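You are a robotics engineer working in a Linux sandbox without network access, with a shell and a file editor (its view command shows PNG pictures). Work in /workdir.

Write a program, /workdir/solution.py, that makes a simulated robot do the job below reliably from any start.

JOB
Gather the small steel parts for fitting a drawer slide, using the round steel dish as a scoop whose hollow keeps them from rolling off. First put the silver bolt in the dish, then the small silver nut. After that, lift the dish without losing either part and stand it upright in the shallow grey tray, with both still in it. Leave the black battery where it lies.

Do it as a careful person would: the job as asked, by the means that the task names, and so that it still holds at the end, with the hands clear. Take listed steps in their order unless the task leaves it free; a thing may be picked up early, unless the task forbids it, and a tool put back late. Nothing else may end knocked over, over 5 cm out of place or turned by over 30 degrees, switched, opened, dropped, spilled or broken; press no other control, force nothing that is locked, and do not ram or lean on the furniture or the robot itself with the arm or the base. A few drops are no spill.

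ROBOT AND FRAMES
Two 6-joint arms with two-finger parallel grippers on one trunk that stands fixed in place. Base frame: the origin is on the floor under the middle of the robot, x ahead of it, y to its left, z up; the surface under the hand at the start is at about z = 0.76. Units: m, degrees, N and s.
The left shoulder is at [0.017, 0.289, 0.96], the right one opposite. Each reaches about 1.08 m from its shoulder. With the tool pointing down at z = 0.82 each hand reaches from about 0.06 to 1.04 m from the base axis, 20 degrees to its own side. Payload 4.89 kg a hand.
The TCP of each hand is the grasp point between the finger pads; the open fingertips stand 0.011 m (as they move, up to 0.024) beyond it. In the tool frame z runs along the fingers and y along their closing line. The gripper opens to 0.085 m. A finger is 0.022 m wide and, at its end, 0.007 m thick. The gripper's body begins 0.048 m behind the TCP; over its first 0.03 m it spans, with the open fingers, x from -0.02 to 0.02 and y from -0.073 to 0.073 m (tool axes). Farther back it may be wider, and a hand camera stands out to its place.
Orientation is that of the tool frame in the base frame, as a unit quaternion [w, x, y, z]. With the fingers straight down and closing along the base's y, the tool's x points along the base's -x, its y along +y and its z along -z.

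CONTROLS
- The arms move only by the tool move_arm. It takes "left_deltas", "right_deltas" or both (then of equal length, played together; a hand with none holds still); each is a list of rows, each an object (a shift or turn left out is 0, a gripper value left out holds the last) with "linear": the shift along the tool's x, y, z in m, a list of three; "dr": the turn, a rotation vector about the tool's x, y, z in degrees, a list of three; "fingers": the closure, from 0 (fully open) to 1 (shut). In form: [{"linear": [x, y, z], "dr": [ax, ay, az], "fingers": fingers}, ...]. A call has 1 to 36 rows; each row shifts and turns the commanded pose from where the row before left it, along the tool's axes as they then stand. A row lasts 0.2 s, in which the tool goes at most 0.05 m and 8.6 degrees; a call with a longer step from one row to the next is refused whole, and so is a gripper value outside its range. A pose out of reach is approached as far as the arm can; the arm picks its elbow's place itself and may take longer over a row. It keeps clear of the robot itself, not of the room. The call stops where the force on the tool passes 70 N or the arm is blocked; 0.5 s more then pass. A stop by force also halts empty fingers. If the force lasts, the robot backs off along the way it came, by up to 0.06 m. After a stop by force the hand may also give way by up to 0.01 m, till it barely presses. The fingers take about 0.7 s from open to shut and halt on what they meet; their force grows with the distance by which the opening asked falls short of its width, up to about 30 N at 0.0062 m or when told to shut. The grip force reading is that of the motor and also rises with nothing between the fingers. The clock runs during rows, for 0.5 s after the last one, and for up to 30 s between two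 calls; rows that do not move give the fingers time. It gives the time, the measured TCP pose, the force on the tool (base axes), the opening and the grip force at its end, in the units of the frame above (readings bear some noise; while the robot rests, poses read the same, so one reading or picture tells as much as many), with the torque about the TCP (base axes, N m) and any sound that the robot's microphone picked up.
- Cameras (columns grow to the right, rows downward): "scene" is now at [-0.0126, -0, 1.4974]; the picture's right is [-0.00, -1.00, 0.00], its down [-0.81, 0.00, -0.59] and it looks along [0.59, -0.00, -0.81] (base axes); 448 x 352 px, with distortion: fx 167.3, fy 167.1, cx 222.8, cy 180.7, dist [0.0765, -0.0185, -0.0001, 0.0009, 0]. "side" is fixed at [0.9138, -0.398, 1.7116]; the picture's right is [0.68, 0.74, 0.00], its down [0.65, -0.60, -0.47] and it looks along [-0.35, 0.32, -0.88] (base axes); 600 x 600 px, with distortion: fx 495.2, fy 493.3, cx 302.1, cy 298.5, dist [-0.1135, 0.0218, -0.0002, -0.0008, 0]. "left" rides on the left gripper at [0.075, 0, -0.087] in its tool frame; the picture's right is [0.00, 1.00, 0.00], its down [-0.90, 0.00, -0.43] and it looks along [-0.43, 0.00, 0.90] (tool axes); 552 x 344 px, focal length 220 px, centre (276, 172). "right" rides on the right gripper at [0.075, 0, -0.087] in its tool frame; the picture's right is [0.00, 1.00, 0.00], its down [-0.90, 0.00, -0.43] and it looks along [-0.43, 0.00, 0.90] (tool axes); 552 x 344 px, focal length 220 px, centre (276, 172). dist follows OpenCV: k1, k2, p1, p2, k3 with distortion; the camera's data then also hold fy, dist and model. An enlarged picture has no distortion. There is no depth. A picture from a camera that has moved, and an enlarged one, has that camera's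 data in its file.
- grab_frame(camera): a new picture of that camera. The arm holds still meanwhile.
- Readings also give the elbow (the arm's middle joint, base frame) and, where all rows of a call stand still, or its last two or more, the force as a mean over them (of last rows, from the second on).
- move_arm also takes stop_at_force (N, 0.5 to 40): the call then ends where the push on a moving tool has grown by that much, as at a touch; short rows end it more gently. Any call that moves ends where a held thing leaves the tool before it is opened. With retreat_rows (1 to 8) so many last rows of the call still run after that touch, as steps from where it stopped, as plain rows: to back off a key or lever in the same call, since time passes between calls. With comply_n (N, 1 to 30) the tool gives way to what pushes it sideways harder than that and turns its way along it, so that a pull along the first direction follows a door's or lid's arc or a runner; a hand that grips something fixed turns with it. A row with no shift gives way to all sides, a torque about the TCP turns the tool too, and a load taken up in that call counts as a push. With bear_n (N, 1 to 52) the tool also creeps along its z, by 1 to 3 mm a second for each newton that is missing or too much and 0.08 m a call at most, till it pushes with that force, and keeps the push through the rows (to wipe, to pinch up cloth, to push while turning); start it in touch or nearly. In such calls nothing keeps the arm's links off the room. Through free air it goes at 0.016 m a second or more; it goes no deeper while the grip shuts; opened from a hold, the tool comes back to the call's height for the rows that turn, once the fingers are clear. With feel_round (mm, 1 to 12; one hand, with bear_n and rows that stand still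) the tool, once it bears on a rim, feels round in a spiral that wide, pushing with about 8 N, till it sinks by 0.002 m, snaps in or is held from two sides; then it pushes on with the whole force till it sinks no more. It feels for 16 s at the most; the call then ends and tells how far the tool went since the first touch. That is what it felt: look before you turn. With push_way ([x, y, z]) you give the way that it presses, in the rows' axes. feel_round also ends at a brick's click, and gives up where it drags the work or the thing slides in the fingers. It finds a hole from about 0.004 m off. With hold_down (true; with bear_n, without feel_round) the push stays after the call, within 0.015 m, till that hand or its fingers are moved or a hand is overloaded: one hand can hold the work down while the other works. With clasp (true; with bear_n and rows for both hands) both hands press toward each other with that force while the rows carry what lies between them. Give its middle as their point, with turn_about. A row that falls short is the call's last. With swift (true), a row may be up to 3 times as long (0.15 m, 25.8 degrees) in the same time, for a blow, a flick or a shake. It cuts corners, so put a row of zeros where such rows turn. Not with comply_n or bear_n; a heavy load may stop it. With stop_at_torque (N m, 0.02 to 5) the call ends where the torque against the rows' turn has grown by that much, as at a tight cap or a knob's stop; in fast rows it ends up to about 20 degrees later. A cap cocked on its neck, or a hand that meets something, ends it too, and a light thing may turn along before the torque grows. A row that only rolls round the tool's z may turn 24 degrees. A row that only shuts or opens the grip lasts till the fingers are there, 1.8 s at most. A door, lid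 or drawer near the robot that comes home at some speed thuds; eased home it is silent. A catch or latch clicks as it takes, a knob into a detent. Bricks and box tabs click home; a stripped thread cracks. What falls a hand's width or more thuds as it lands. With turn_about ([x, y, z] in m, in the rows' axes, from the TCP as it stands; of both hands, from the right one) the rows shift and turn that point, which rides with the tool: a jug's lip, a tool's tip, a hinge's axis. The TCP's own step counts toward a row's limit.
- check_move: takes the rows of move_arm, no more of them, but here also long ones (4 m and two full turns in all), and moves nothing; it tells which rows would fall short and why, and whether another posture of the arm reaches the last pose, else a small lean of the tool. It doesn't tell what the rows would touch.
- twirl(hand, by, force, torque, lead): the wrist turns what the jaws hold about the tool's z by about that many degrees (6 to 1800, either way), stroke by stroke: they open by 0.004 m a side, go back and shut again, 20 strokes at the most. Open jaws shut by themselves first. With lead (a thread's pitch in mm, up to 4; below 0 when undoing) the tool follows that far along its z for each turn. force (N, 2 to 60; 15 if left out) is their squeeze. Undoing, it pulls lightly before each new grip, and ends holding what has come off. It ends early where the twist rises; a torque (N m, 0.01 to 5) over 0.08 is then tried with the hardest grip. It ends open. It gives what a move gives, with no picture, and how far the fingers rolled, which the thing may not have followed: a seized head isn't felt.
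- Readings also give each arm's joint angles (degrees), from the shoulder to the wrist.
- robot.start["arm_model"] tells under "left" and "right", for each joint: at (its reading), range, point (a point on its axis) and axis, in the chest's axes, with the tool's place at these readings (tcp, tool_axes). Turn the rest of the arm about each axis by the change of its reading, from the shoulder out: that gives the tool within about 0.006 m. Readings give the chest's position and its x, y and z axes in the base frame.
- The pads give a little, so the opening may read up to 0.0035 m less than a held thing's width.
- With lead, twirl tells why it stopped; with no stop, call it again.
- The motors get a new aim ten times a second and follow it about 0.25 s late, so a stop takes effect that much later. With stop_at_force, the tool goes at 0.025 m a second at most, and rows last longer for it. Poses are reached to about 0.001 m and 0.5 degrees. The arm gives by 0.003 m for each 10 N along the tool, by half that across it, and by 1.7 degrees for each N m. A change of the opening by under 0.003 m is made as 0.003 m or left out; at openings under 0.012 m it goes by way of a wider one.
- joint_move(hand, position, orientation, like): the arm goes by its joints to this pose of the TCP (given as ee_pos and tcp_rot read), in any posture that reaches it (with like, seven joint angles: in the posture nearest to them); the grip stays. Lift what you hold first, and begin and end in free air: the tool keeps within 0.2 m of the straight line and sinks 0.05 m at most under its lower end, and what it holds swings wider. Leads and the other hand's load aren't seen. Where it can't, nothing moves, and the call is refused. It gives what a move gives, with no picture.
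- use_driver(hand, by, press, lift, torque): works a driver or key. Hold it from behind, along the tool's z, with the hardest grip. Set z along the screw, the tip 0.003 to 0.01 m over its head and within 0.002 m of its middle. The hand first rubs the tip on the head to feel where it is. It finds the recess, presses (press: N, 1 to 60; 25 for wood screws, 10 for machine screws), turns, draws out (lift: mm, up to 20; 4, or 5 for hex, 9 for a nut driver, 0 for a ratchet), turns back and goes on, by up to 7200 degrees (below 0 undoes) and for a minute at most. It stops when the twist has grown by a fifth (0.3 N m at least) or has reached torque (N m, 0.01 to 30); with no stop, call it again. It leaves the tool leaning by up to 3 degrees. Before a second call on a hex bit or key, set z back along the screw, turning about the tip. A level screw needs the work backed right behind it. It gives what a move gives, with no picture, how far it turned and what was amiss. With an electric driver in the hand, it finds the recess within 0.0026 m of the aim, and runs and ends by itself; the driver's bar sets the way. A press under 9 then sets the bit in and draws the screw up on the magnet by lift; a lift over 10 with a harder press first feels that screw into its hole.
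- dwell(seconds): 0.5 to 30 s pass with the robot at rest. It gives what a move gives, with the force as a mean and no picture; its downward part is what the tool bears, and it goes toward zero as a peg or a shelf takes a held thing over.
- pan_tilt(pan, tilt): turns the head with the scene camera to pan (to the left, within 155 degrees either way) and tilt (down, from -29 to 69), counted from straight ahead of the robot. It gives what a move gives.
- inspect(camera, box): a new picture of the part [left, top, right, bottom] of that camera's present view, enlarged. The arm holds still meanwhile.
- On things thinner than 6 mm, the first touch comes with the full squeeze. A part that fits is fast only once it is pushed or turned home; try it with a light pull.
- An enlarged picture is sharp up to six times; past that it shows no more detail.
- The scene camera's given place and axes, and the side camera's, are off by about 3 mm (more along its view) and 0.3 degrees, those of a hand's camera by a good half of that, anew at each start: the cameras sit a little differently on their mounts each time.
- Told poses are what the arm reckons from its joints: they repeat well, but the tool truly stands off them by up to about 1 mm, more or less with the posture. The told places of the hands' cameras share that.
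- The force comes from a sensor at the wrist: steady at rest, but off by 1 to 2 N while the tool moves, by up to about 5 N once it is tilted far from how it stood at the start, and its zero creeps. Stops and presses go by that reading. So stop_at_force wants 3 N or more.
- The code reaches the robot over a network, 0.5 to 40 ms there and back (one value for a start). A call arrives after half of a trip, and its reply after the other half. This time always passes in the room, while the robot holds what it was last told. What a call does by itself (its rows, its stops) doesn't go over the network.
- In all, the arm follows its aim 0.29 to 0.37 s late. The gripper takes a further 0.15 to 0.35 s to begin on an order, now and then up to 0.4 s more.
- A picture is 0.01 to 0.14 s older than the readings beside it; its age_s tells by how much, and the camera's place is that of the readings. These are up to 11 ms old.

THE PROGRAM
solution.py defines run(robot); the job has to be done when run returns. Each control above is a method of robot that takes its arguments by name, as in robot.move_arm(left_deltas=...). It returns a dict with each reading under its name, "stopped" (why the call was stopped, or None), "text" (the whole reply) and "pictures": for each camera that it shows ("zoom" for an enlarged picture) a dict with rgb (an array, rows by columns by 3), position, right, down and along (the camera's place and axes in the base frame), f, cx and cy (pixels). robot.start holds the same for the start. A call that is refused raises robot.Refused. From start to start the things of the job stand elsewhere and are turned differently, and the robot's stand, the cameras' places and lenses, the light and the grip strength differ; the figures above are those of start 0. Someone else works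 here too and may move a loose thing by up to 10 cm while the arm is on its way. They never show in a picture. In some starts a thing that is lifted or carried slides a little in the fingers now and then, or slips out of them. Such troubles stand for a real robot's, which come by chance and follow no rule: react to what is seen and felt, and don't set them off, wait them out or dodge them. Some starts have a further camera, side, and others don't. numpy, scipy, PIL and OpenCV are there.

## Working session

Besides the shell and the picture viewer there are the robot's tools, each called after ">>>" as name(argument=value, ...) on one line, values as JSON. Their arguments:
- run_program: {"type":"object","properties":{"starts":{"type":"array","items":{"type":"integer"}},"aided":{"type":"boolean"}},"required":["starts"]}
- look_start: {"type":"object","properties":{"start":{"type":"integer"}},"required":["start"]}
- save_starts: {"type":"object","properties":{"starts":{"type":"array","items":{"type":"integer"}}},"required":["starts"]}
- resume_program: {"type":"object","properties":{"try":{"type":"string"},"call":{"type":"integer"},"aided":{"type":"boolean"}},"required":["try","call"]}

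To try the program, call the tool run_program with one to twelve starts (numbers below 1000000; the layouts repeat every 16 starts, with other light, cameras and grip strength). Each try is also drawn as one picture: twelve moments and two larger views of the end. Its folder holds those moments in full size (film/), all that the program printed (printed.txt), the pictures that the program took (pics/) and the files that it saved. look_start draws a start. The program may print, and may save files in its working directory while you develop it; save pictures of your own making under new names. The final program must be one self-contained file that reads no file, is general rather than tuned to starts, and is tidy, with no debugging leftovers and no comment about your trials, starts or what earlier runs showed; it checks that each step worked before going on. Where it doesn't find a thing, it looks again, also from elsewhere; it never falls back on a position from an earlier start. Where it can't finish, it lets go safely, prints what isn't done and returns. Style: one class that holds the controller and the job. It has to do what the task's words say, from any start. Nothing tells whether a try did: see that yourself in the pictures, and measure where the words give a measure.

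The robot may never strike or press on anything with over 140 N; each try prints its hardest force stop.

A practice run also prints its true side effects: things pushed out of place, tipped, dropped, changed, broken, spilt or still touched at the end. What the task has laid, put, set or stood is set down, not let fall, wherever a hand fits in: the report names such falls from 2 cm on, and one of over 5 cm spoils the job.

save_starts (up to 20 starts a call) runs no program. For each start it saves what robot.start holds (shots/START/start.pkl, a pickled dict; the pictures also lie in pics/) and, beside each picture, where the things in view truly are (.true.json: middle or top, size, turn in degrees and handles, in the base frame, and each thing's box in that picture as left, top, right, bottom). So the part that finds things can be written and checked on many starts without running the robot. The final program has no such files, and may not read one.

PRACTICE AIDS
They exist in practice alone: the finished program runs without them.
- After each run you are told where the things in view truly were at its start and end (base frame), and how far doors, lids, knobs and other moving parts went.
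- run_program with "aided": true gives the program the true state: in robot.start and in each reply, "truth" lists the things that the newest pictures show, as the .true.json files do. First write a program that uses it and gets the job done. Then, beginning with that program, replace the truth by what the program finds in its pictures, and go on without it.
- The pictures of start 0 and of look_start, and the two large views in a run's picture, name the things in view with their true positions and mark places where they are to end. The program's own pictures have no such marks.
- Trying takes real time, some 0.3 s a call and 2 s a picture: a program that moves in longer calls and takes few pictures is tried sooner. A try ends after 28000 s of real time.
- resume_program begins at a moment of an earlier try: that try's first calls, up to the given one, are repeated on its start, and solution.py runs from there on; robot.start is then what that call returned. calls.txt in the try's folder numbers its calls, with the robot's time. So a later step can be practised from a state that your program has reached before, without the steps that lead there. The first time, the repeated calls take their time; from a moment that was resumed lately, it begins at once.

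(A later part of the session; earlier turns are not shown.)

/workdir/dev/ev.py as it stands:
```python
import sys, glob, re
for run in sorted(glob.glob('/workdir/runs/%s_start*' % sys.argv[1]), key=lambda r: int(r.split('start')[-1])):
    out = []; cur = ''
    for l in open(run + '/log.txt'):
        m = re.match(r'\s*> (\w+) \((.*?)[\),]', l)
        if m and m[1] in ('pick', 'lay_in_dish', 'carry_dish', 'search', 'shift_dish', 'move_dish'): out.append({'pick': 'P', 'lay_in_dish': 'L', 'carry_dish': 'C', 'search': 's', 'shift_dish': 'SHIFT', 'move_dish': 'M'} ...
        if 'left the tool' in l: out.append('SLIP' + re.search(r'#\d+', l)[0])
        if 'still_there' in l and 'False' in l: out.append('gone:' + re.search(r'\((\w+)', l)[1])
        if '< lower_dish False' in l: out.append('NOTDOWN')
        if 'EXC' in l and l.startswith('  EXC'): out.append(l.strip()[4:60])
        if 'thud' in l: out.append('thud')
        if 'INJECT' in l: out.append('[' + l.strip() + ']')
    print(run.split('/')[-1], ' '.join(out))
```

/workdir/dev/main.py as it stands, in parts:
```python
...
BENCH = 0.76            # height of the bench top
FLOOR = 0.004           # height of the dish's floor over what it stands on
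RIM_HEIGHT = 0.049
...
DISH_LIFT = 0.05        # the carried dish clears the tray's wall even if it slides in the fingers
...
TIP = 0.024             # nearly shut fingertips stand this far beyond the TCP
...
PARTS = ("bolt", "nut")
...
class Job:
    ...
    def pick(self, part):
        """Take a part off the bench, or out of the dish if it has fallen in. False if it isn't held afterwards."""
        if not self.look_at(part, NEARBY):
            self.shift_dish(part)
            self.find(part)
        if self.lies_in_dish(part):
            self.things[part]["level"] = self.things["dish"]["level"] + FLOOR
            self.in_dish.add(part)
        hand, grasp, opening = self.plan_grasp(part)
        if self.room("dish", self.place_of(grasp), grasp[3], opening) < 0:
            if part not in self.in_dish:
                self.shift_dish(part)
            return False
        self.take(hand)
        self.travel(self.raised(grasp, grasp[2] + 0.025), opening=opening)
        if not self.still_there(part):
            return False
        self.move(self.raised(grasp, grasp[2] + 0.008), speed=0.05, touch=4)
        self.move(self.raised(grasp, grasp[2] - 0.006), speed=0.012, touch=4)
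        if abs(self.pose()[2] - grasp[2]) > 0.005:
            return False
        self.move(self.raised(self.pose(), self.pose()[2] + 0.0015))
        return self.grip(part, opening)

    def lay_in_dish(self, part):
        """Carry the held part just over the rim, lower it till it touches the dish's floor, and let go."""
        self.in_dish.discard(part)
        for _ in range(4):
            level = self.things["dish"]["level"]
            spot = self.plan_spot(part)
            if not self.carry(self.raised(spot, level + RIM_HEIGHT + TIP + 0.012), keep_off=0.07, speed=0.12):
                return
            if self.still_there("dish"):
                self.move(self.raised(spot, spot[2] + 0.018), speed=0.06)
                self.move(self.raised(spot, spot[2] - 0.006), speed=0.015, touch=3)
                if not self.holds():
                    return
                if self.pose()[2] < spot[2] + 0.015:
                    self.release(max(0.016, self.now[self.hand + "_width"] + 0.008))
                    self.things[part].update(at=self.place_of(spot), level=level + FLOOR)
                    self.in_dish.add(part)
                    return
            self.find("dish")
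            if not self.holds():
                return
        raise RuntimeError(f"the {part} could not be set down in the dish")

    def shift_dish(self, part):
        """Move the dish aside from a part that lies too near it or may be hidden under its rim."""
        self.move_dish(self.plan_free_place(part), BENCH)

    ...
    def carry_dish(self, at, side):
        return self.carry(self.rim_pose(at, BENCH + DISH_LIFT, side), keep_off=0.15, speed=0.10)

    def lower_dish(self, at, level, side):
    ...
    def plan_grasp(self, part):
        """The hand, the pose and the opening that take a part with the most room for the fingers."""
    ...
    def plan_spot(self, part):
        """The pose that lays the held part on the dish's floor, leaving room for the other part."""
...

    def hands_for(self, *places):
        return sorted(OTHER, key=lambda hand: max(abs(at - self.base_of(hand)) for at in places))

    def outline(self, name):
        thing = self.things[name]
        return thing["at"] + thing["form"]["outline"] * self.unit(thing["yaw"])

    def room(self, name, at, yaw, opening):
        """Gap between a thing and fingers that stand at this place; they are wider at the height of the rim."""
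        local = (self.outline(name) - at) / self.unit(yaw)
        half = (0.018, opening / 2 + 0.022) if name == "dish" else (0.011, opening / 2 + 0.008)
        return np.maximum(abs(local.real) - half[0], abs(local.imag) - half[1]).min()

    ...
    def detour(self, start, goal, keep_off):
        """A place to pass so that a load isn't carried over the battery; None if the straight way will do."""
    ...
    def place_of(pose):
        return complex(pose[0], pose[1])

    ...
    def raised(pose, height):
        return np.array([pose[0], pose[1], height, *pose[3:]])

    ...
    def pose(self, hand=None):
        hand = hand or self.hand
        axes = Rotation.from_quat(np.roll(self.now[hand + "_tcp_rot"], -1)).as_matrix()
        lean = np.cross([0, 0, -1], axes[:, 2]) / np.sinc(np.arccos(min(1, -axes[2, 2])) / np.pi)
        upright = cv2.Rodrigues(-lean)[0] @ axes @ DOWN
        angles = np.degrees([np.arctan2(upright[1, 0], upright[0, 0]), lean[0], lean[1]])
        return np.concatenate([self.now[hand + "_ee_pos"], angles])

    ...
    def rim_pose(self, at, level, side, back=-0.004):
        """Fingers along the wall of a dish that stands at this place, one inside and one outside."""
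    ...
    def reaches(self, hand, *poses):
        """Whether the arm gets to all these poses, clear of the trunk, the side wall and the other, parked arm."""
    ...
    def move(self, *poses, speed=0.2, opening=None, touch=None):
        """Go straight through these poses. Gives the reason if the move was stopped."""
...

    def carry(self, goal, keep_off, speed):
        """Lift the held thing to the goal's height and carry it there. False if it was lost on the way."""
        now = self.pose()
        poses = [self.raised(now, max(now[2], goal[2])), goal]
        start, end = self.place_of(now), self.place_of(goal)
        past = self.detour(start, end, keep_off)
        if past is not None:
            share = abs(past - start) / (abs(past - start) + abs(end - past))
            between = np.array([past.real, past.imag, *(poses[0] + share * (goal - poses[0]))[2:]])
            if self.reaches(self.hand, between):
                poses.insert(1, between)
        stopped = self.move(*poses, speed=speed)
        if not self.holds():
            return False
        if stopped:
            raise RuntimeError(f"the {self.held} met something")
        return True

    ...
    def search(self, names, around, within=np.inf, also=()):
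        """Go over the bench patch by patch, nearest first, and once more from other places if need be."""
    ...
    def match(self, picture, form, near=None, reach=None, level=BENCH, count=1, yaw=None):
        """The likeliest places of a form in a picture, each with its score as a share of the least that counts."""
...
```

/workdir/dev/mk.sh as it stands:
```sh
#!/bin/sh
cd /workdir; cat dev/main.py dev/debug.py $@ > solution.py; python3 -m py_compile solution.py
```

```bash
cd /workdir; ls runs | sed 's/_start.*//' | uniq -c | tr '\n' ' '; echo; for r in 008 009 010 011 012; do python3 dev/ev.py $r 2>/dev/null | grep -o 'gone:[a-z]*' ; done | sort | uniq -c; grep -A8 '> lay_in_dish' runs/012_start200/log.txt | cut -c1-200 | head -30
```

```text
      1 003       1 004       2 005       1 006       8 007       4 008      12 009       8 010      12 011      12 012      12 013      12 014      12 015      12 016 
     14 gone:bolt
      1 gone:dish
      4 gone:nut
      9 gone:tray
> lay_in_dish (bolt)  t=54.9
  detour ((0.4751,-0.1920), (0.7368,-0.2816), 0.070) -> None
  #69 t=58.6 r 15 rows [0.7368 -0.2824 0.8437 21 0 0] w 0.0095 F [-0.4, 0.0, -0.4] 
  match (pic#70, dish, (0.7393,-0.2881), 0.100, 0.760, 1, -0.032) -> ((1.012, dish (0.7388,-0.2882) 0))
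  still_there (dish) -> True
  #71 t=60.2 r 4 rows [0.7370 -0.2819 0.8061 21 0 0] w 0.0095 F [-0.4, -0.5, -0.6] 
  #72 t=62.6 r 9 rows [0.7373 -0.2819 0.7884 21 0 0] w 0.0095 F [-0.9, -0.4, 0.4] stopped in row 9 (right hand): the force on the tool changed by as much as 
  #73 t=64.6 r 1 rows [0.7372 -0.2818 0.7884 21 -0 0] w 0.0172 F [0.0, -0.9, 0.3] 
  #74 t=66.3 r 5 rows [0.7374 -0.2816 0.8800 21 -0 -0] w 0.0172 F [-1.0, -0.6, -0.4] 
--
> lay_in_dish (nut)  t=78.7
  detour ((0.3942,-0.3064), (0.7488,-0.3058), 0.070) -> None
  #88 t=83.1 r 18 rows [0.7491 -0.3046 0.8455 -62 0 -0] w 0.016 F [-1.2, 0.0, 0.2] 
  match (pic#89, dish, (0.7393,-0.2882), 0.100, 0.760, 1, 0.523) -> ((1.278, dish (0.7386,-0.2874) 1))
  still_there (dish) -> True
  #90 t=84.6 r 4 rows [0.7488 -0.3063 0.8065 -62 0 0] w 0.016 F [-0.5, 0.0, 0.2] 
  #91 t=87.0 r 9 rows [0.7489 -0.3061 0.7885 -62 -0 0] w 0.016 F [-0.3, -0.1, 0.8] stopped in row 9 (right hand): the force on the tool changed by as much as 
  #92 t=88.3 r 1 rows [0.7489 -0.3061 0.7885 -62 0 0] w 0.0245 F [0.1, 0.0, 0.1] 
  #93 t=90.1 r 5 rows [0.7489 -0.3059 0.8799 -62 0 0] w 0.0245 F [-1.1, 0.6, -0.5] 
```

```bash
cd /workdir; cat > dev/slips.py <<'EOF'
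import sys, glob, re
import numpy as np
for pre in sys.argv[1:]:
  for run in sorted(glob.glob('/workdir/runs/%s_start*' % pre), key=lambda r: int(r.split('start')[-1])):
    try: lines = open(run + '/log.txt').read().split('\n')
    except Exception: continue
    cur=None; last=None; goal=None; start=None
    for i,l in enumerate(lines):
        m = re.match(r'\s*> (\w+) \((\w+)?', l)
        if m and m[1] in ('pick','lay_in_dish','move_dish','carry_dish'): cur=(m[1],m[2])
        m = re.search(r'detour \(\(([-\d.]+),([-\d.]+)\), \(([-\d.]+),([-\d.]+)\)', l)
        if m: start=complex(float(m[1]),float(m[2])); goal=complex(float(m[3]),float(m[4]))
        m = re.search(r'rows \[([-\d.]+) ([-\d.]+) ([-\d.]+)', l)
        if m and 'left the tool' in l and cur and cur[0]=='lay_in_dish':
            at=complex(float(m[1]),float(m[2]))
            # next found place
            nxt=None
            for l2 in lines[i:]:
                m2=re.search(r'detour \(\(([-\d.]+),([-\d.]+)\)', l2)
                if m2: nxt=complex(float(m2[1]),float(m2[2])); break
            print(run.split('/')[-1], cur[1], 'way %.3f'%abs(goal-start), 'gone %.3f'%abs(at-start), 'left %.3f'%abs(goal-at), 'z', m[3], 'bounce %.3f'%abs(nxt-at) if nxt else None, 'x0 %.2f'%start.real)
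EOF
python3 dev/slips.py 009 010 011 012 013 014 015 016; for r in 008 009 010 011 012; do python3 dev/ev.py $r 2>/dev/null | grep 'gone:dish'; done
```

```text
009_start6 nut way 0.423 gone 0.071 left 0.353 z 0.8452 None x0 0.78
009_start11 bolt way 0.162 gone 0.052 left 0.110 z 0.8454 bounce 0.084 x0 0.54
011_start6 nut way 0.450 gone 0.059 left 0.390 z 0.8454 bounce 0.049 x0 0.78
011_start45 bolt way 0.193 gone 0.060 left 0.132 z 0.8455 bounce 0.118 x0 0.63
012_start204 bolt way 0.268 gone 0.051 left 0.217 z 0.8459 bounce 0.070 x0 0.44
012_start206 bolt way 0.238 gone 0.049 left 0.189 z 0.8451 bounce 0.091 x0 0.49
012_start206 nut way 0.241 gone 0.061 left 0.179 z 0.8452 bounce 0.038 x0 0.50
012_start210 nut way 0.293 gone 0.034 left 0.259 z 0.8454 bounce 0.031 x0 0.54
012_start210 nut way 0.292 gone 0.147 left 0.145 z 0.8449 bounce 0.050 x0 0.54
012_start210 nut way 0.194 gone 0.011 left 0.183 z 0.8452 bounce 0.013 x0 0.55
013_start8 bolt way 0.228 gone 0.069 left 0.159 z 0.8454 bounce 0.071 x0 0.45
013_start8 nut way 0.256 gone 0.204 left 0.052 z 0.8446 bounce 0.072 x0 0.39
013_start9 bolt way 0.337 gone 0.046 left 0.291 z 0.8456 bounce 0.085 x0 0.49
013_start13 bolt way 0.126 gone 0.105 left 0.021 z 0.8455 bounce 0.047 x0 0.63
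014_start4 nut way 0.364 gone 0.086 left 0.278 z 0.8454 bounce 0.053 x0 0.77
014_start4 nut way 0.331 gone 0.172 left 0.160 z 0.8462 bounce 0.090 x0 0.74
014_start8 bolt way 0.221 gone 0.112 left 0.109 z 0.8453 bounce 0.073 x0 0.53
014_start12 bolt way 0.230 gone 0.035 left 0.195 z 0.8457 bounce 0.054 x0 0.44
014_start15 bolt way 0.164 gone 0.053 left 0.110 z 0.8465 bounce 0.019 x0 0.48
014_start15 nut way 0.325 gone 0.215 left 0.110 z 0.8452 bounce 0.039 x0 0.58
015_start23 nut way 0.305 gone 0.024 left 0.281 z 0.8455 bounce 0.044 x0 0.45
015_start25 bolt way 0.436 gone 0.046 left 0.390 z 0.8456 bounce 0.100 x0 0.49
015_start25 bolt way 0.421 gone 0.123 left 0.298 z 0.8460 bounce 0.081 x0 0.60
015_start25 bolt way 0.376 gone 0.030 left 0.346 z 0.8447 bounce 0.055 x0 0.62
015_start25 bolt way 0.401 gone 0.119 left 0.282 z 0.8449 bounce 0.068 x0 0.62
015_start25 bolt way 0.349 gone 0.163 left 0.186 z 0.8460 bounce 0.058 x0 0.64
015_start28 bolt way 0.230 gone 0.223 left 0.007 z 0.8463 bounce 0.063 x0 0.44
016_start35 bolt way 0.169 gone 0.027 left 0.142 z 0.8454 bounce 0.036 x0 0.34
016_start35 bolt way 0.207 gone 0.023 left 0.184 z 0.8454 bounce 0.234 x0 0.32
016_start39 bolt way 0.184 gone 0.184 left 0.001 z 0.8460 bounce 0.042 x0 0.42
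016_start44 bolt way 0.212 gone 0.036 left 0.176 z 0.8461 bounce 0.110 x0 0.44
016_start44 bolt way 0.257 gone 0.042 left 0.216 z 0.8454 bounce 0.107 x0 0.50
016_start44 nut way 0.330 gone 0.072 left 0.258 z 0.8454 bounce 0.077 x0 0.81
016_start44 nut way 0.346 gone 0.013 left 0.332 z 0.8452 bounce 0.013 x0 0.77
016_start45 bolt way 0.180 gone 0.017 left 0.163 z 0.8452 bounce 0.016 x0 0.63
011_start45 s:dish P:bolt L:bolt SLIP#76 P:bolt s:bolt L:bolt gone:dish P:nut L:nut C:0.62
```

```bash
cd /workdir; cp dev/main.py dev/main_v6.py; python3 - <<'EOF'
p='dev/main.py'; s=open(p).read()
def rep(a,b):
    global s
    assert s.count(a)==1, a
    s=s.replace(a,b)
rep('''        """Take a part off the bench, or out of the dish if it has fallen in. False if it isn't held afterwards."""
''','''        """Take a part off the bench, unless it turns out to lie in the dish. False if it isn't held afterwards."""
''')
rep('''            self.in_dish.add(part)
        hand, grasp, opening = self.plan_grasp(part)
        if self.room("dish", self.place_of(grasp), grasp[3], opening) < 0:
            if part not in self.in_dish:
                self.shift_dish(part)
            return False
''','''            self.in_dish.add(part)
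            return False
        hand, grasp, opening = self.plan_grasp(part)
        if self.room("dish", self.place_of(grasp), grasp[3], opening) < 0:
            self.shift_dish(part)
            return False
''')
rep('''        """Carry the held part just over the rim, lower it till it touches the dish's floor, and let go."""
        self.in_dish.discard(part)
        for _ in range(4):
            level = self.things["dish"]["level"]
            spot = self.plan_spot(part)
            if not self.carry(self.raised(spot, level + RIM_HEIGHT + TIP + 0.012), keep_off=0.07, speed=0.12):
                return
''','''        """Carry the held part to the dish, lower it till it touches the dish's floor, and let go."""
        grasp = self.pose()
        for _ in range(4):
            level = self.things["dish"]["level"]
            spot = self.plan_spot(part)
            if not self.carry_part(grasp, spot):
                return
''')
rep('''    def shift_dish(self, part):
''','''    def carry_part(self, grasp, spot):
        """Keep the held part low, so that it can't fall far: close over the open bench, then just over the rim."""
        droop = abs(self.things[self.held]["form"]["outline"]).max() * np.radians(abs(self.lean_between(grasp, spot)))
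        at_rim = spot[2] + RIM_HEIGHT - FLOOR + droop
        start, *onward = self.plan_way(self.raised(spot, at_rim + 0.007), keep_off=0.07)
        others = np.hstack([self.outline(name) for name in self.things if name != self.held])
        way = np.linspace(start, onward[0], 40)
        rise = next((pose for pose in way if abs(others - self.place_of(pose)).min() < 0.055), onward[0])
        low = max(self.pose()[2], at_rim - 0.028)
        return (self.carry(self.raised(start, low), self.raised(rise, low), rise)
                and self.carry(*onward, self.raised(spot, at_rim + 0.001)))

    def shift_dish(self, part):
''')
rep('''        return self.carry(self.rim_pose(at, BENCH + DISH_LIFT, side), keep_off=0.15, speed=0.10)
''','''        return self.carry(*self.plan_way(self.rim_pose(at, BENCH + DISH_LIFT, side), keep_off=0.15))
''')
rep('''    def carry(self, goal, keep_off, speed):
        """Lift the held thing to the goal's height and carry it there. False if it was lost on the way."""
        now = self.pose()
        poses = [self.raised(now, max(now[2], goal[2])), goal]
        start, end = self.place_of(now), self.place_of(goal)
        past = self.detour(start, end, keep_off)
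        if past is not None:
            share = abs(past - start) / (abs(past - start) + abs(end - past))
            between = np.array([past.real, past.imag, *(poses[0] + share * (goal - poses[0]))[2:]])
            if self.reaches(self.hand, between):
                poses.insert(1, between)
        stopped = self.move(*poses, speed=speed)
''','''    def carry(self, *poses):
        """Take the held thing through these poses. False if it was lost on the way."""
        stopped = self.move(*poses, speed=0.12 if self.held in PARTS else 0.10)
''')
rep('''    def hands_for(self, *places):
''','''    def plan_way(self, goal, keep_off):
        """The poses that lift a load to the goal's height and take it there, round the battery if need be."""
        now = self.pose()
        poses = [self.raised(now, max(now[2], goal[2])), goal]
        start, end = self.place_of(now), self.place_of(goal)
        past = self.detour(start, end, keep_off)
        if past is not None:
            share = abs(past - start) / (abs(past - start) + abs(end - past))
            between = np.array([past.real, past.imag, *(poses[0] + share * (goal - poses[0]))[2:]])
            if self.reaches(self.hand, between):
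                poses.insert(1, between)
        return poses

    def hands_for(self, *places):
''')
rep('''        droop = abs(self.things[self.held]["form"]["outline"]).max() * np.radians(abs(self.lean_between(grasp, spot)))
        at_rim''','''        tilt = np.radians(np.hypot(*grasp[4:]) + np.hypot(*spot[4:]))
        droop = tilt * abs(self.things[self.held]["form"]["outline"]).max()
        at_rim''')
open(p,'w').write(s)
EOF
awk 'length>120' dev/main.py; sh dev/mk.sh; grep -h 'rows \[' runs/012_start*/log.txt | grep 'w 0.009\|w 0.016 ' | awk '{print $9, $10}' | sort | uniq -c | sort -rn | head -12
```

```text
      4 8 0
      4 21 0
      4 -56 0
      3 82 -0
      3 74 -0
      3 6 0
      3 37 0
      3 25 -0
      3 -79 0
      3 -61 -0
      3 -17 0
      3 -0 -0
```

>>> run_program(starts=[4,8,9,12,13,15,25,28,35,39,44,210])

```text
start 4: the program ran to its end; ended at 182 s after 155 calls; force stops 0; side effects: none; picture: runs/017_start4/film.png
truly, at the start (base frame, m): bolt middle [0.361, 0.117, 0.769], turned -51.0 degrees; steel dish middle [0.422, -0.09, 0.784], turned 79.0 degrees; nut middle [0.77, -0.144, 0.764], turned -82.0 degrees; bench tray top [0.455, 0.339, 0.763], turned 147.0 degrees; bench tray middle [0.455, 0.339, 0.771], turned 147.0 degrees; battery middle [0.68, 0.069, 0.767], turned -90.0 degrees
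truly, at the end (base frame, m): bolt middle [0.45, 0.337, 0.776], turned -62.0 degrees; steel dish middle [0.453, 0.336, 0.787], turned 68.0 degrees; nut middle [0.426, 0.32, 0.771], turned -28.0 degrees; bench tray top [0.455, 0.339, 0.763], turned 147.0 degrees
Done: the dish stands in the tray with the bolt and the nut in it.

start 8: the program ran to its end; ended at 126 s after 112 calls; force stops 0; side effects: none; picture: runs/017_start8/film.png
truly, at the start (base frame, m): bolt middle [0.533, -0.197, 0.769], turned 19.0 degrees; steel dish middle [0.739, -0.289, 0.784], turned -157.0 degrees; nut middle [0.394, -0.307, 0.764], turned -76.0 degrees; bench tray top [0.59, 0.055, 0.763], turned 53.0 degrees; old tape strip middle [0.623, -0.485, 0.763]; bench tray middle [0.59, 0.055, 0.771], turned 53.0 degrees; battery middle [0.73, -0.146, 0.767], turned -90.0 degrees
truly, at the end (base frame, m): bolt middle [0.587, 0.066, 0.774], turned 22.0 degrees; steel dish middle [0.591, 0.058, 0.787], turned -157.0 degrees; nut middle [0.601, 0.044, 0.771], turned -122.0 degrees; bench tray top [0.59, 0.055, 0.763], turned 53.0 degrees
Done: the dish stands in the tray with the bolt and the nut in it.

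start 9: the program ran to its end; ended at 175 s after 152 calls; force stops 0; side effects: none; picture: runs/017_start9/film.png
truly, at the start (base frame, m): bolt middle [0.491, -0.381, 0.769], turned -57.0 degrees; steel dish middle [0.61, 0.033, 0.784], turned -136.0 degrees; nut middle [0.891, -0.113, 0.764], turned 155.0 degrees; bench tray top [0.803, 0.344, 0.763], turned 94.0 degrees; bench tray middle [0.803, 0.344, 0.771], turned 94.0 degrees; old tape strip middle [0.673, -0.535, 0.763]; battery middle [0.78, -0.022, 0.767], turned -90.0 degrees
truly, at the end (base frame, m): bolt middle [0.812, 0.352, 0.773], turned -59.0 degrees; steel dish middle [0.802, 0.346, 0.787], turned -137.0 degrees; nut middle [0.786, 0.333, 0.771], turned -147.0 degrees; bench tray top [0.803, 0.344, 0.763], turned 94.0 degrees
Done: the dish stands in the tray with the bolt and the nut in it.

start 12: the program ran to its end; ended at 136 s after 109 calls; force stops 0; side effects: none; picture: runs/017_start12/film.png
truly, at the start (base frame, m): bolt middle [0.438, -0.216, 0.769], turned 178.0 degrees; steel dish middle [0.617, -0.079, 0.784], turned -173.0 degrees; nut middle [0.802, -0.39, 0.764], turned 10.0 degrees; bench tray top [0.768, 0.218, 0.763], turned 118.0 degrees; old tape strip middle [0.673, -0.535, 0.763]; bench tray middle [0.768, 0.218, 0.771], turned 118.0 degrees
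truly, at the end (base frame, m): bolt middle [0.772, 0.214, 0.776], turned 176.0 degrees; steel dish middle [0.769, 0.215, 0.787], turned -175.0 degrees; nut middle [0.773, 0.182, 0.771], turned 83.0 degrees; bench tray top [0.768, 0.218, 0.763], turned 118.0 degrees
Done: the dish stands in the tray with the bolt and the nut in it.

start 13: the program ran to its end; ended at 134 s after 121 calls; force stops 0; side effects: none; picture: runs/017_start13/film.png
truly, at the start (base frame, m): bolt middle [0.631, -0.49, 0.769], turned -175.0 degrees; steel dish middle [0.462, -0.406, 0.784], turned -41.0 degrees; nut middle [0.633, -0.359, 0.764], turned 142.0 degrees; bench tray top [0.629, 0.082, 0.763], turned 41.0 degrees; old tape strip middle [0.573, -0.485, 0.763]; bench tray middle [0.629, 0.082, 0.771], turned 41.0 degrees
truly, at the end (base frame, m): bolt middle [0.633, 0.085, 0.776], turned 115.0 degrees; steel dish middle [0.629, 0.081, 0.787], turned -110.0 degrees; nut middle [0.609, 0.074, 0.771], turned 146.0 degrees; bench tray top [0.629, 0.082, 0.763], turned 41.0 degrees
Done: the dish stands in the tray with the bolt and the nut in it.

start 15: the program ran to its end; ended at 157 s after 136 calls; force stops 0; side effects: none; picture: runs/017_start15/film.png
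truly, at the start (base frame, m): bolt middle [0.486, 0.064, 0.769], turned 7.0 degrees; steel dish middle [0.619, 0.157, 0.784], turned 173.0 degrees; nut middle [0.578, -0.185, 0.764], turned 141.0 degrees; bench tray top [0.876, 0.25, 0.763], turned 107.0 degrees; battery middle [0.748, -0.03, 0.767], turned -90.0 degrees; bench tray middle [0.876, 0.25, 0.771], turned 107.0 degrees; old tape strip middle [0.673, -0.485, 0.763]
truly, at the end (base frame, m): bolt middle [0.883, 0.261, 0.776], turned -25.0 degrees; steel dish middle [0.88, 0.252, 0.787], turned 140.0 degrees; nut middle [0.879, 0.235, 0.771], turned 18.0 degrees; bench tray top [0.876, 0.25, 0.763], turned 107.0 degrees
Done: the dish stands in the tray with the bolt and the nut in it.

start 25: the program ran to its end; ended at 154 s after 131 calls; force stops 0; side effects: none; picture: runs/017_start25/film.png
truly, at the start (base frame, m): bolt middle [0.491, -0.381, 0.769], turned -57.0 degrees; steel dish middle [0.61, 0.033, 0.784], turned -136.0 degrees; nut middle [0.891, -0.113, 0.764], turned 155.0 degrees; bench tray top [0.803, 0.344, 0.763], turned 94.0 degrees; battery middle [0.78, -0.022, 0.767], turned -90.0 degrees; bench tray middle [0.803, 0.344, 0.771], turned 94.0 degrees
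truly, at the end (base frame, m): bolt middle [0.81, 0.351, 0.772], turned -71.0 degrees; steel dish middle [0.799, 0.348, 0.787], turned -137.0 degrees; nut middle [0.779, 0.337, 0.771], turned -161.0 degrees; bench tray top [0.803, 0.344, 0.763], turned 95.0 degrees
Done: the dish stands in the tray with the bolt and the nut in it.

start 28: the program ran to its end; ended at 147 s after 130 calls; force stops 0; side effects: none; picture: runs/017_start28/film.png
truly, at the start (base frame, m): bolt middle [0.438, -0.216, 0.769], turned 178.0 degrees; steel dish middle [0.617, -0.079, 0.784], turned -173.0 degrees; nut middle [0.802, -0.39, 0.764], turned 10.0 degrees; bench tray top [0.768, 0.218, 0.763], turned 118.0 degrees; old tape strip middle [0.673, -0.535, 0.763]; bench tray middle [0.768, 0.218, 0.771], turned 118.0 degrees
truly, at the end (base frame, m): bolt middle [0.768, 0.222, 0.773], turned 167.0 degrees; steel dish middle [0.763, 0.217, 0.787], turned -176.0 degrees; nut middle [0.766, 0.195, 0.771], turned 85.0 degrees; bench tray top [0.768, 0.218, 0.763], turned 118.0 degrees
Done: the dish stands in the tray with the bolt and the nut in it.

start 35: the program ran to its end; ended at 127 s after 117 calls; force stops 0; side effects: none; picture: runs/017_start35/film.png
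truly, at the start (base frame, m): bolt middle [0.338, -0.138, 0.769], turned 117.0 degrees; steel dish middle [0.485, -0.01, 0.784], turned 38.0 degrees; nut middle [0.625, -0.172, 0.764], turned -48.0 degrees; bench tray top [0.411, 0.254, 0.763], turned 132.0 degrees; bench tray middle [0.411, 0.254, 0.771], turned 132.0 degrees; battery middle [0.605, -0.03, 0.767], turned -90.0 degrees; old tape strip middle [0.573, -0.485, 0.763]
truly, at the end (base frame, m): bolt middle [0.418, 0.257, 0.776], turned 76.0 degrees; steel dish middle [0.412, 0.258, 0.787], turned 3.0 degrees; nut middle [0.39, 0.259, 0.771], turned -68.0 degrees; bench tray top [0.411, 0.254, 0.763], turned 132.0 degrees
Done: the dish stands in the tray with the bolt and the nut in it.

start 39: the program ran to its end; ended at 151 s after 135 calls; force stops 0; side effects: none; picture: runs/017_start39/film.png
truly, at the start (base frame, m): bolt middle [0.417, 0.034, 0.769], turned -22.0 degrees; steel dish middle [0.534, 0.2, 0.784], turned 109.0 degrees; nut middle [0.447, -0.109, 0.764], turned -31.0 degrees; bench tray top [0.854, 0.444, 0.763], turned 166.0 degrees; bench tray middle [0.854, 0.444, 0.771], turned 166.0 degrees
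truly, at the end (base frame, m): bolt middle [0.869, 0.458, 0.776], turned -61.0 degrees; steel dish middle [0.854, 0.448, 0.787], turned 68.0 degrees; nut middle [0.844, 0.443, 0.771], turned 39.0 degrees; bench tray top [0.854, 0.444, 0.763], turned 166.0 degrees
Done: the dish stands in the tray with the bolt and the nut in it.

start 44: the program ran to its end; ended at 127 s after 102 calls; force stops 0; side effects: none; picture: runs/017_start44/film.png
truly, at the start (base frame, m): bolt middle [0.438, -0.216, 0.769], turned 178.0 degrees; steel dish middle [0.617, -0.079, 0.784], turned -173.0 degrees; nut middle [0.802, -0.39, 0.764], turned 10.0 degrees; bench tray top [0.768, 0.218, 0.763], turned 118.0 degrees; old tape strip middle [0.673, -0.535, 0.763]; bench tray middle [0.768, 0.218, 0.771], turned 118.0 degrees
truly, at the end (base frame, m): bolt middle [0.765, 0.225, 0.776], turned 179.0 degrees; steel dish middle [0.765, 0.217, 0.787], turned -171.0 degrees; nut middle [0.766, 0.194, 0.771], turned 85.0 degrees; bench tray top [0.768, 0.218, 0.763], turned 118.0 degrees
Done: the dish stands in the tray with the bolt and the nut in it.

start 210: the program ran to its end; ended at 147 s after 118 calls; force stops 0; side effects: none; picture: runs/017_start210/film.png
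truly, at the start (base frame, m): bolt middle [0.39, -0.129, 0.769], turned 73.0 degrees; steel dish middle [0.533, 0.005, 0.784], turned -32.0 degrees; nut middle [0.544, -0.295, 0.764], turned 85.0 degrees; bench tray top [0.668, 0.411, 0.763], turned 170.0 degrees; battery middle [0.66, -0.03, 0.767], turned -90.0 degrees; bench tray middle [0.668, 0.411, 0.771], turned 170.0 degrees
truly, at the end (base frame, m): bolt middle [0.661, 0.408, 0.773], turned 70.0 degrees; steel dish middle [0.672, 0.407, 0.787], turned -32.0 degrees; nut middle [0.686, 0.397, 0.771], turned 39.0 degrees; bench tray top [0.668, 0.411, 0.763], turned 170.0 degrees
Done: the dish stands in the tray with the bolt and the nut in it.
```

```bash
cd /workdir; python3 dev/ev.py 017; python3 dev/slips.py 017; grep -A9 '> lay_in_dish' runs/017_start8/log.txt | cut -c1-160 | head -24
```

```text
017_start4 s:dish P:bolt L:bolt P:nut L:nut SLIP#103 P:nut s:nut L:nut M:0.45
017_start8 s:dish P:bolt L:bolt SLIP#49 P:bolt L:bolt P:nut L:nut M:0.59
017_start9 s:dish P:bolt L:bolt SLIP#64 P:bolt L:bolt SLIP#81 P:bolt s:bolt L:bolt P:nut L:nut M:0.80
017_start12 s:dish P:bolt gone:bolt P:bolt s:bolt L:bolt P:nut L:nut M:0.76
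017_start13 s:dish P:bolt L:bolt P:nut L:nut M:0.62
017_start15 s:dish P:bolt gone:bolt P:bolt s:bolt L:bolt P:nut L:nut M:0.87
017_start25 s:dish P:bolt L:bolt SLIP#67 P:bolt L:bolt P:nut L:nut M:0.79
017_start28 s:dish P:bolt L:bolt SLIP#42 P:bolt s:bolt L:bolt SLIP#66 P:bolt L:bolt P:nut L:nut M:0.76
017_start35 s:dish P:bolt gone:bolt P:bolt s:bolt L:bolt P:nut L:nut M:0.41
017_start39 s:dish P:bolt L:bolt P:nut L:nut SLIP#83 P:nut s:nut L:nut M:0.85
017_start44 s:dish P:bolt L:bolt P:nut L:nut M:0.76
017_start210 s:dish P:bolt L:bolt SLIP#55 P:bolt L:bolt P:nut L:nut M:0.67
017_start4 nut way 0.367 gone 0.078 left 0.289 z 0.8053 bounce 0.050 x0 0.77
017_start8 bolt way 0.220 gone 0.107 left 0.113 z 0.8201 bounce 0.025 x0 0.53
017_start9 bolt way 0.436 gone 0.073 left 0.363 z 0.8061 bounce 0.048 x0 0.49
017_start9 bolt way 0.411 gone 0.279 left 0.132 z 0.8058 bounce 0.060 x0 0.51
017_start25 bolt way 0.436 gone 0.197 left 0.239 z 0.8056 bounce 0.040 x0 0.49
017_start28 bolt way 0.230 gone 0.111 left 0.119 z 0.8077 bounce 0.063 x0 0.44
017_start28 bolt way 0.183 gone 0.061 left 0.122 z 0.8406 bounce 0.033 x0 0.48
017_start39 nut way 0.301 gone 0.169 left 0.132 z 0.8055 bounce 0.071 x0 0.45
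017_start210 bolt way 0.192 gone 0.079 left 0.113 z 0.8392 bounce 0.018 x0 0.39
> lay_in_dish (bolt)  t=45.8
  detour ((0.5344,-0.1954), (0.7371,-0.2820), 0.070) -> None
  #49 t=47.6 r 8 rows [0.6329 -0.2376 0.8201 20 -0 -0] w 0.0 F [-0.3, 0.4, 1.3] stopped in row 7 (right hand): the held thing left the tool; the commanded 
  #50 t=48.9 r 3 rows [0.6323 -0.2380 0.8797 20 -0 -0] w 0.0 F [0.4, 0.1, -0.6] 
> look_into_dish ()  t=48.9
  > look_at (dish)  t=48.9
    #51 t=51.3 r 5 rows [0.7801 -0.2869 0.9513 0 0 -0] w 0.0853 F [-0.9, -0.9, -0.5] 
    match (pic#52, dish, (0.7395,-0.2885), 0.150, 0.760, 3, None) -> ((1.566, dish (0.7388,-0.2885) 1), (0.275, dish (0.7797,-0.1697) -0), (0.263, dish (0.6733,
  < look_at pic#52
> pick (bolt)  t=51.3
--
> lay_in_dish (bolt)  t=60.8
  detour ((0.6085,-0.2312), (0.7357,-0.2822), 0.070) -> None
  #66 t=62.4 r 5 rows [0.6311 -0.2415 0.8407 26 -0 0] w 0.0099 F [-1.2, -0.7, -1.7] 
  #67 t=64.2 r 6 rows [0.7357 -0.2824 0.8342 26 0 -0] w 0.0099 F [0.0, -0.7, -0.1] 
  match (pic#68, dish, (0.7388,-0.2885), 0.006, 0.760, 1, 0.955) -> ((1.045, dish (0.7386,-0.2887) 2))
  still_there (dish) -> True
  #69 t=65.5 r 3 rows [0.7359 -0.2820 0.8054 26 0 -0] w 0.0099 F [-0.7, -0.9, -0.5] 
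  #70 t=67.6 r 8 rows [0.7359 -0.2821 0.7888 26 -0 0] w 0.0099 F [-0.2, 0.1, 0.6] stopped in row 8 (right hand): the force on the tool changed by as much as 
  #71 t=68.8 r 1 rows [0.7359 -0.2821 0.7888 26 -0 0] w 0.018 F [-0.2, 0.1, 0.1] 
  #72 t=70.5 r 5 rows [0.7359 -0.2820 0.8801 26 -0 0] w 0.018 F [-0.7, -0.6, -1.4] 
--
> lay_in_dish (nut)  t=82.3
  detour ((0.3952,-0.3058), (0.7482,-0.3066), 0.070) -> None
```

View /workdir/runs/017_start9/film.png

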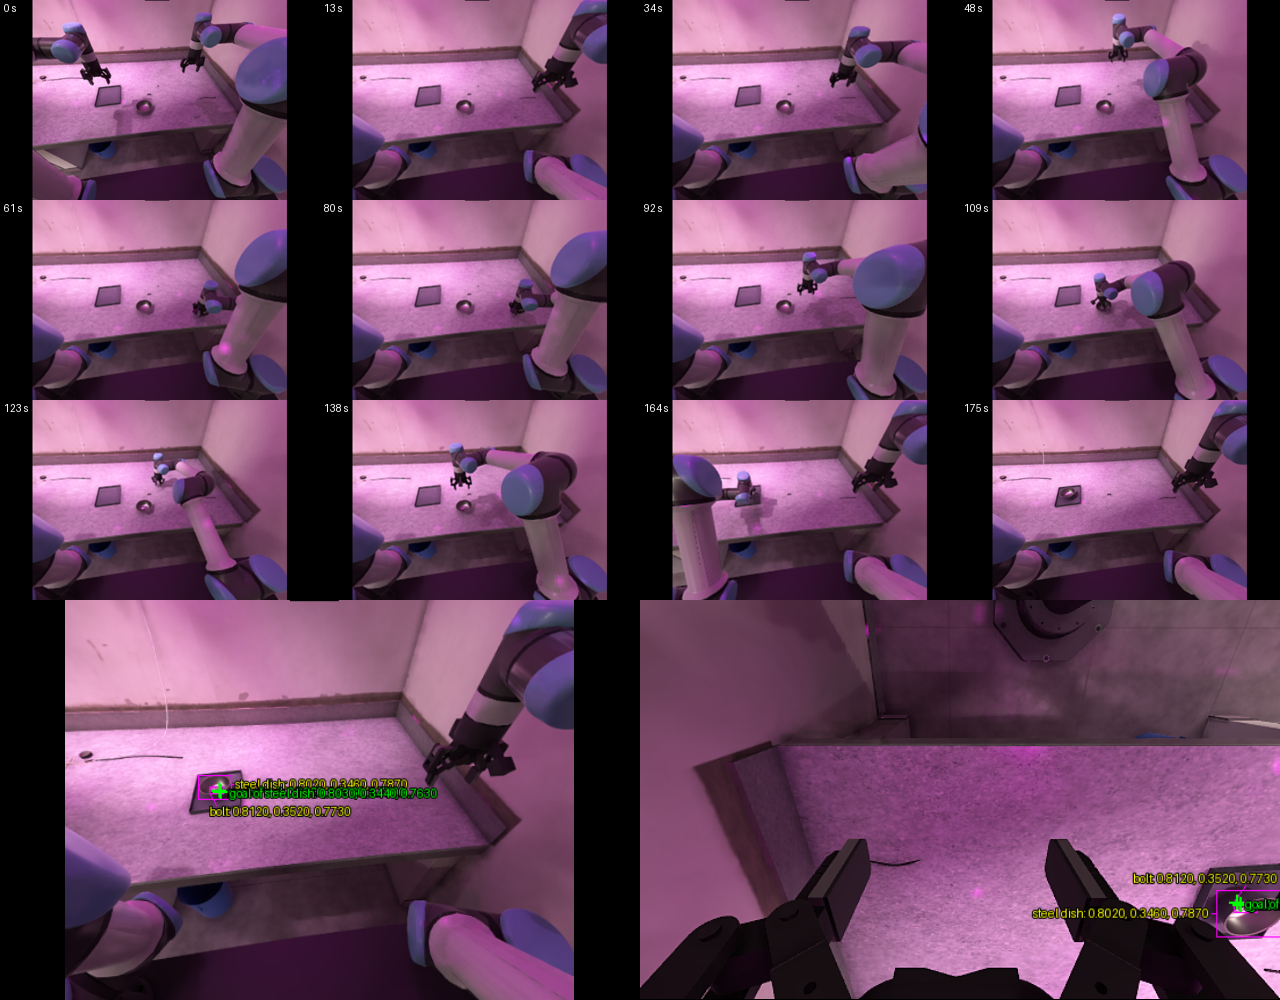

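```bash
cd /workdir; cp dev/main.py dev/main_v7.py; python3 - <<'EOF'
import re, ast
s=open('dev/main.py').read()
t=ast.parse(s)
names=[n.name for n in ast.walk(t) if isinstance(n, ast.FunctionDef)]+[n.targets[0].id for n in t.body if isinstance(n, ast.Assign)]
for n in names:
    c=len(re.findall(r'\b'+n+r'\b', s))
    if c<2: print('unused', n)
print(len(s.split('\n')), 'lines'); print([l for l in s.split('\n') if re.search(r'open\(|truth|print\(', l)])
EOF
python3 -m pyflakes dev/main.py 2>&1 | head; awk 'length>120' dev/main.py; cp dev/main.py solution.py; python3 -m py_compile solution.py; sed -n 125,190p solution.py
```

```text
unused __init__
906 lines
['        print(outcome)', '            print(f"The hand could not be withdrawn ({trouble}).")']
python3.13: No module named pyflakes
        dish, tray = self.things["dish"], self.things["tray"]
        off = (dish["at"] - tray["at"]) / self.unit(tray["yaw"])
        return np.abs([off.real, off.imag]) - TRAY_HALF

    def tray_wall_under_dish(self):
        """The direction of the tray's wall that the dish sits on, tilted; 0 if it is clear of them all."""
        past = self.past_tray_walls()
        return self.unit(self.things["tray"]["yaw"] + 90 * (past[0] > past[1])) if abs(past.max()) < DISH_SIDE else 0

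    def pick(self, part):
        """Take a part off the bench, unless it turns out to lie in the dish. False if it isn't held afterwards."""
        if not self.look_at(part, NEARBY):
            self.shift_dish(part)
            self.find(part)
        if self.lies_in_dish(part):
            self.things[part]["level"] = self.things["dish"]["level"] + FLOOR
            self.in_dish.add(part)
            return False
        hand, grasp, opening = self.plan_grasp(part)
        if self.room("dish", self.place_of(grasp), grasp[3], opening) < 0:
            self.shift_dish(part)
            return False
        self.take(hand)
        self.travel(self.raised(grasp, grasp[2] + 0.025), opening=opening)
        if not self.still_there(part):
            return False
        self.move(self.raised(grasp, grasp[2] + 0.008), speed=0.05, touch=4)
        self.move(self.raised(grasp, grasp[2] - 0.006), speed=0.012, touch=4)
        if abs(self.pose()[2] - grasp[2]) > 0.005:
            return False
        self.move(self.raised(self.pose(), self.pose()[2] + 0.0015))
        return self.grip(part, opening)

    def lay_in_dish(self, part):
        """Carry the held part to the dish, lower it till it touches the dish's floor, and let go."""
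        grasp = self.pose()
        for _ in range(4):
            level = self.things["dish"]["level"]
            spot = self.plan_spot(part)
            if not self.carry_part(grasp, spot):
                return
            if self.still_there("dish"):
                self.move(self.raised(spot, spot[2] + 0.018), speed=0.06)
                self.move(self.raised(spot, spot[2] - 0.006), speed=0.015, touch=3)
                if not self.holds():
                    return
                if self.pose()[2] < spot[2] + 0.015:
                    self.release(max(0.016, self.now[self.hand + "_width"] + 0.008))
                    self.things[part].update(at=self.place_of(spot), level=level + FLOOR)
                    self.in_dish.add(part)
                    return
            self.find("dish")
            if not self.holds():
                return
        raise RuntimeError(f"the {part} could not be set down in the dish")

    def carry_part(self, grasp, spot):
        """Keep the held part low, so that it can't fall far: close over the open bench, then just over the rim."""
        tilt = np.radians(np.hypot(*grasp[4:]) + np.hypot(*spot[4:]))
        droop = tilt * abs(self.things[self.held]["form"]["outline"]).max()
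        at_rim = spot[2] + RIM_HEIGHT - FLOOR + droop
        start, *onward = self.plan_way(self.raised(spot, at_rim + 0.007), keep_off=0.07)
        others = np.hstack([self.outline(name) for name in self.things if name != self.held])
        way = np.linspace(start, onward[0], 40)
        rise = next((pose for pose in way if abs(others - self.place_of(pose)).min() < 0.055), onward[0])
        low = max(self.pose()[2], at_rim - 0.028)
```

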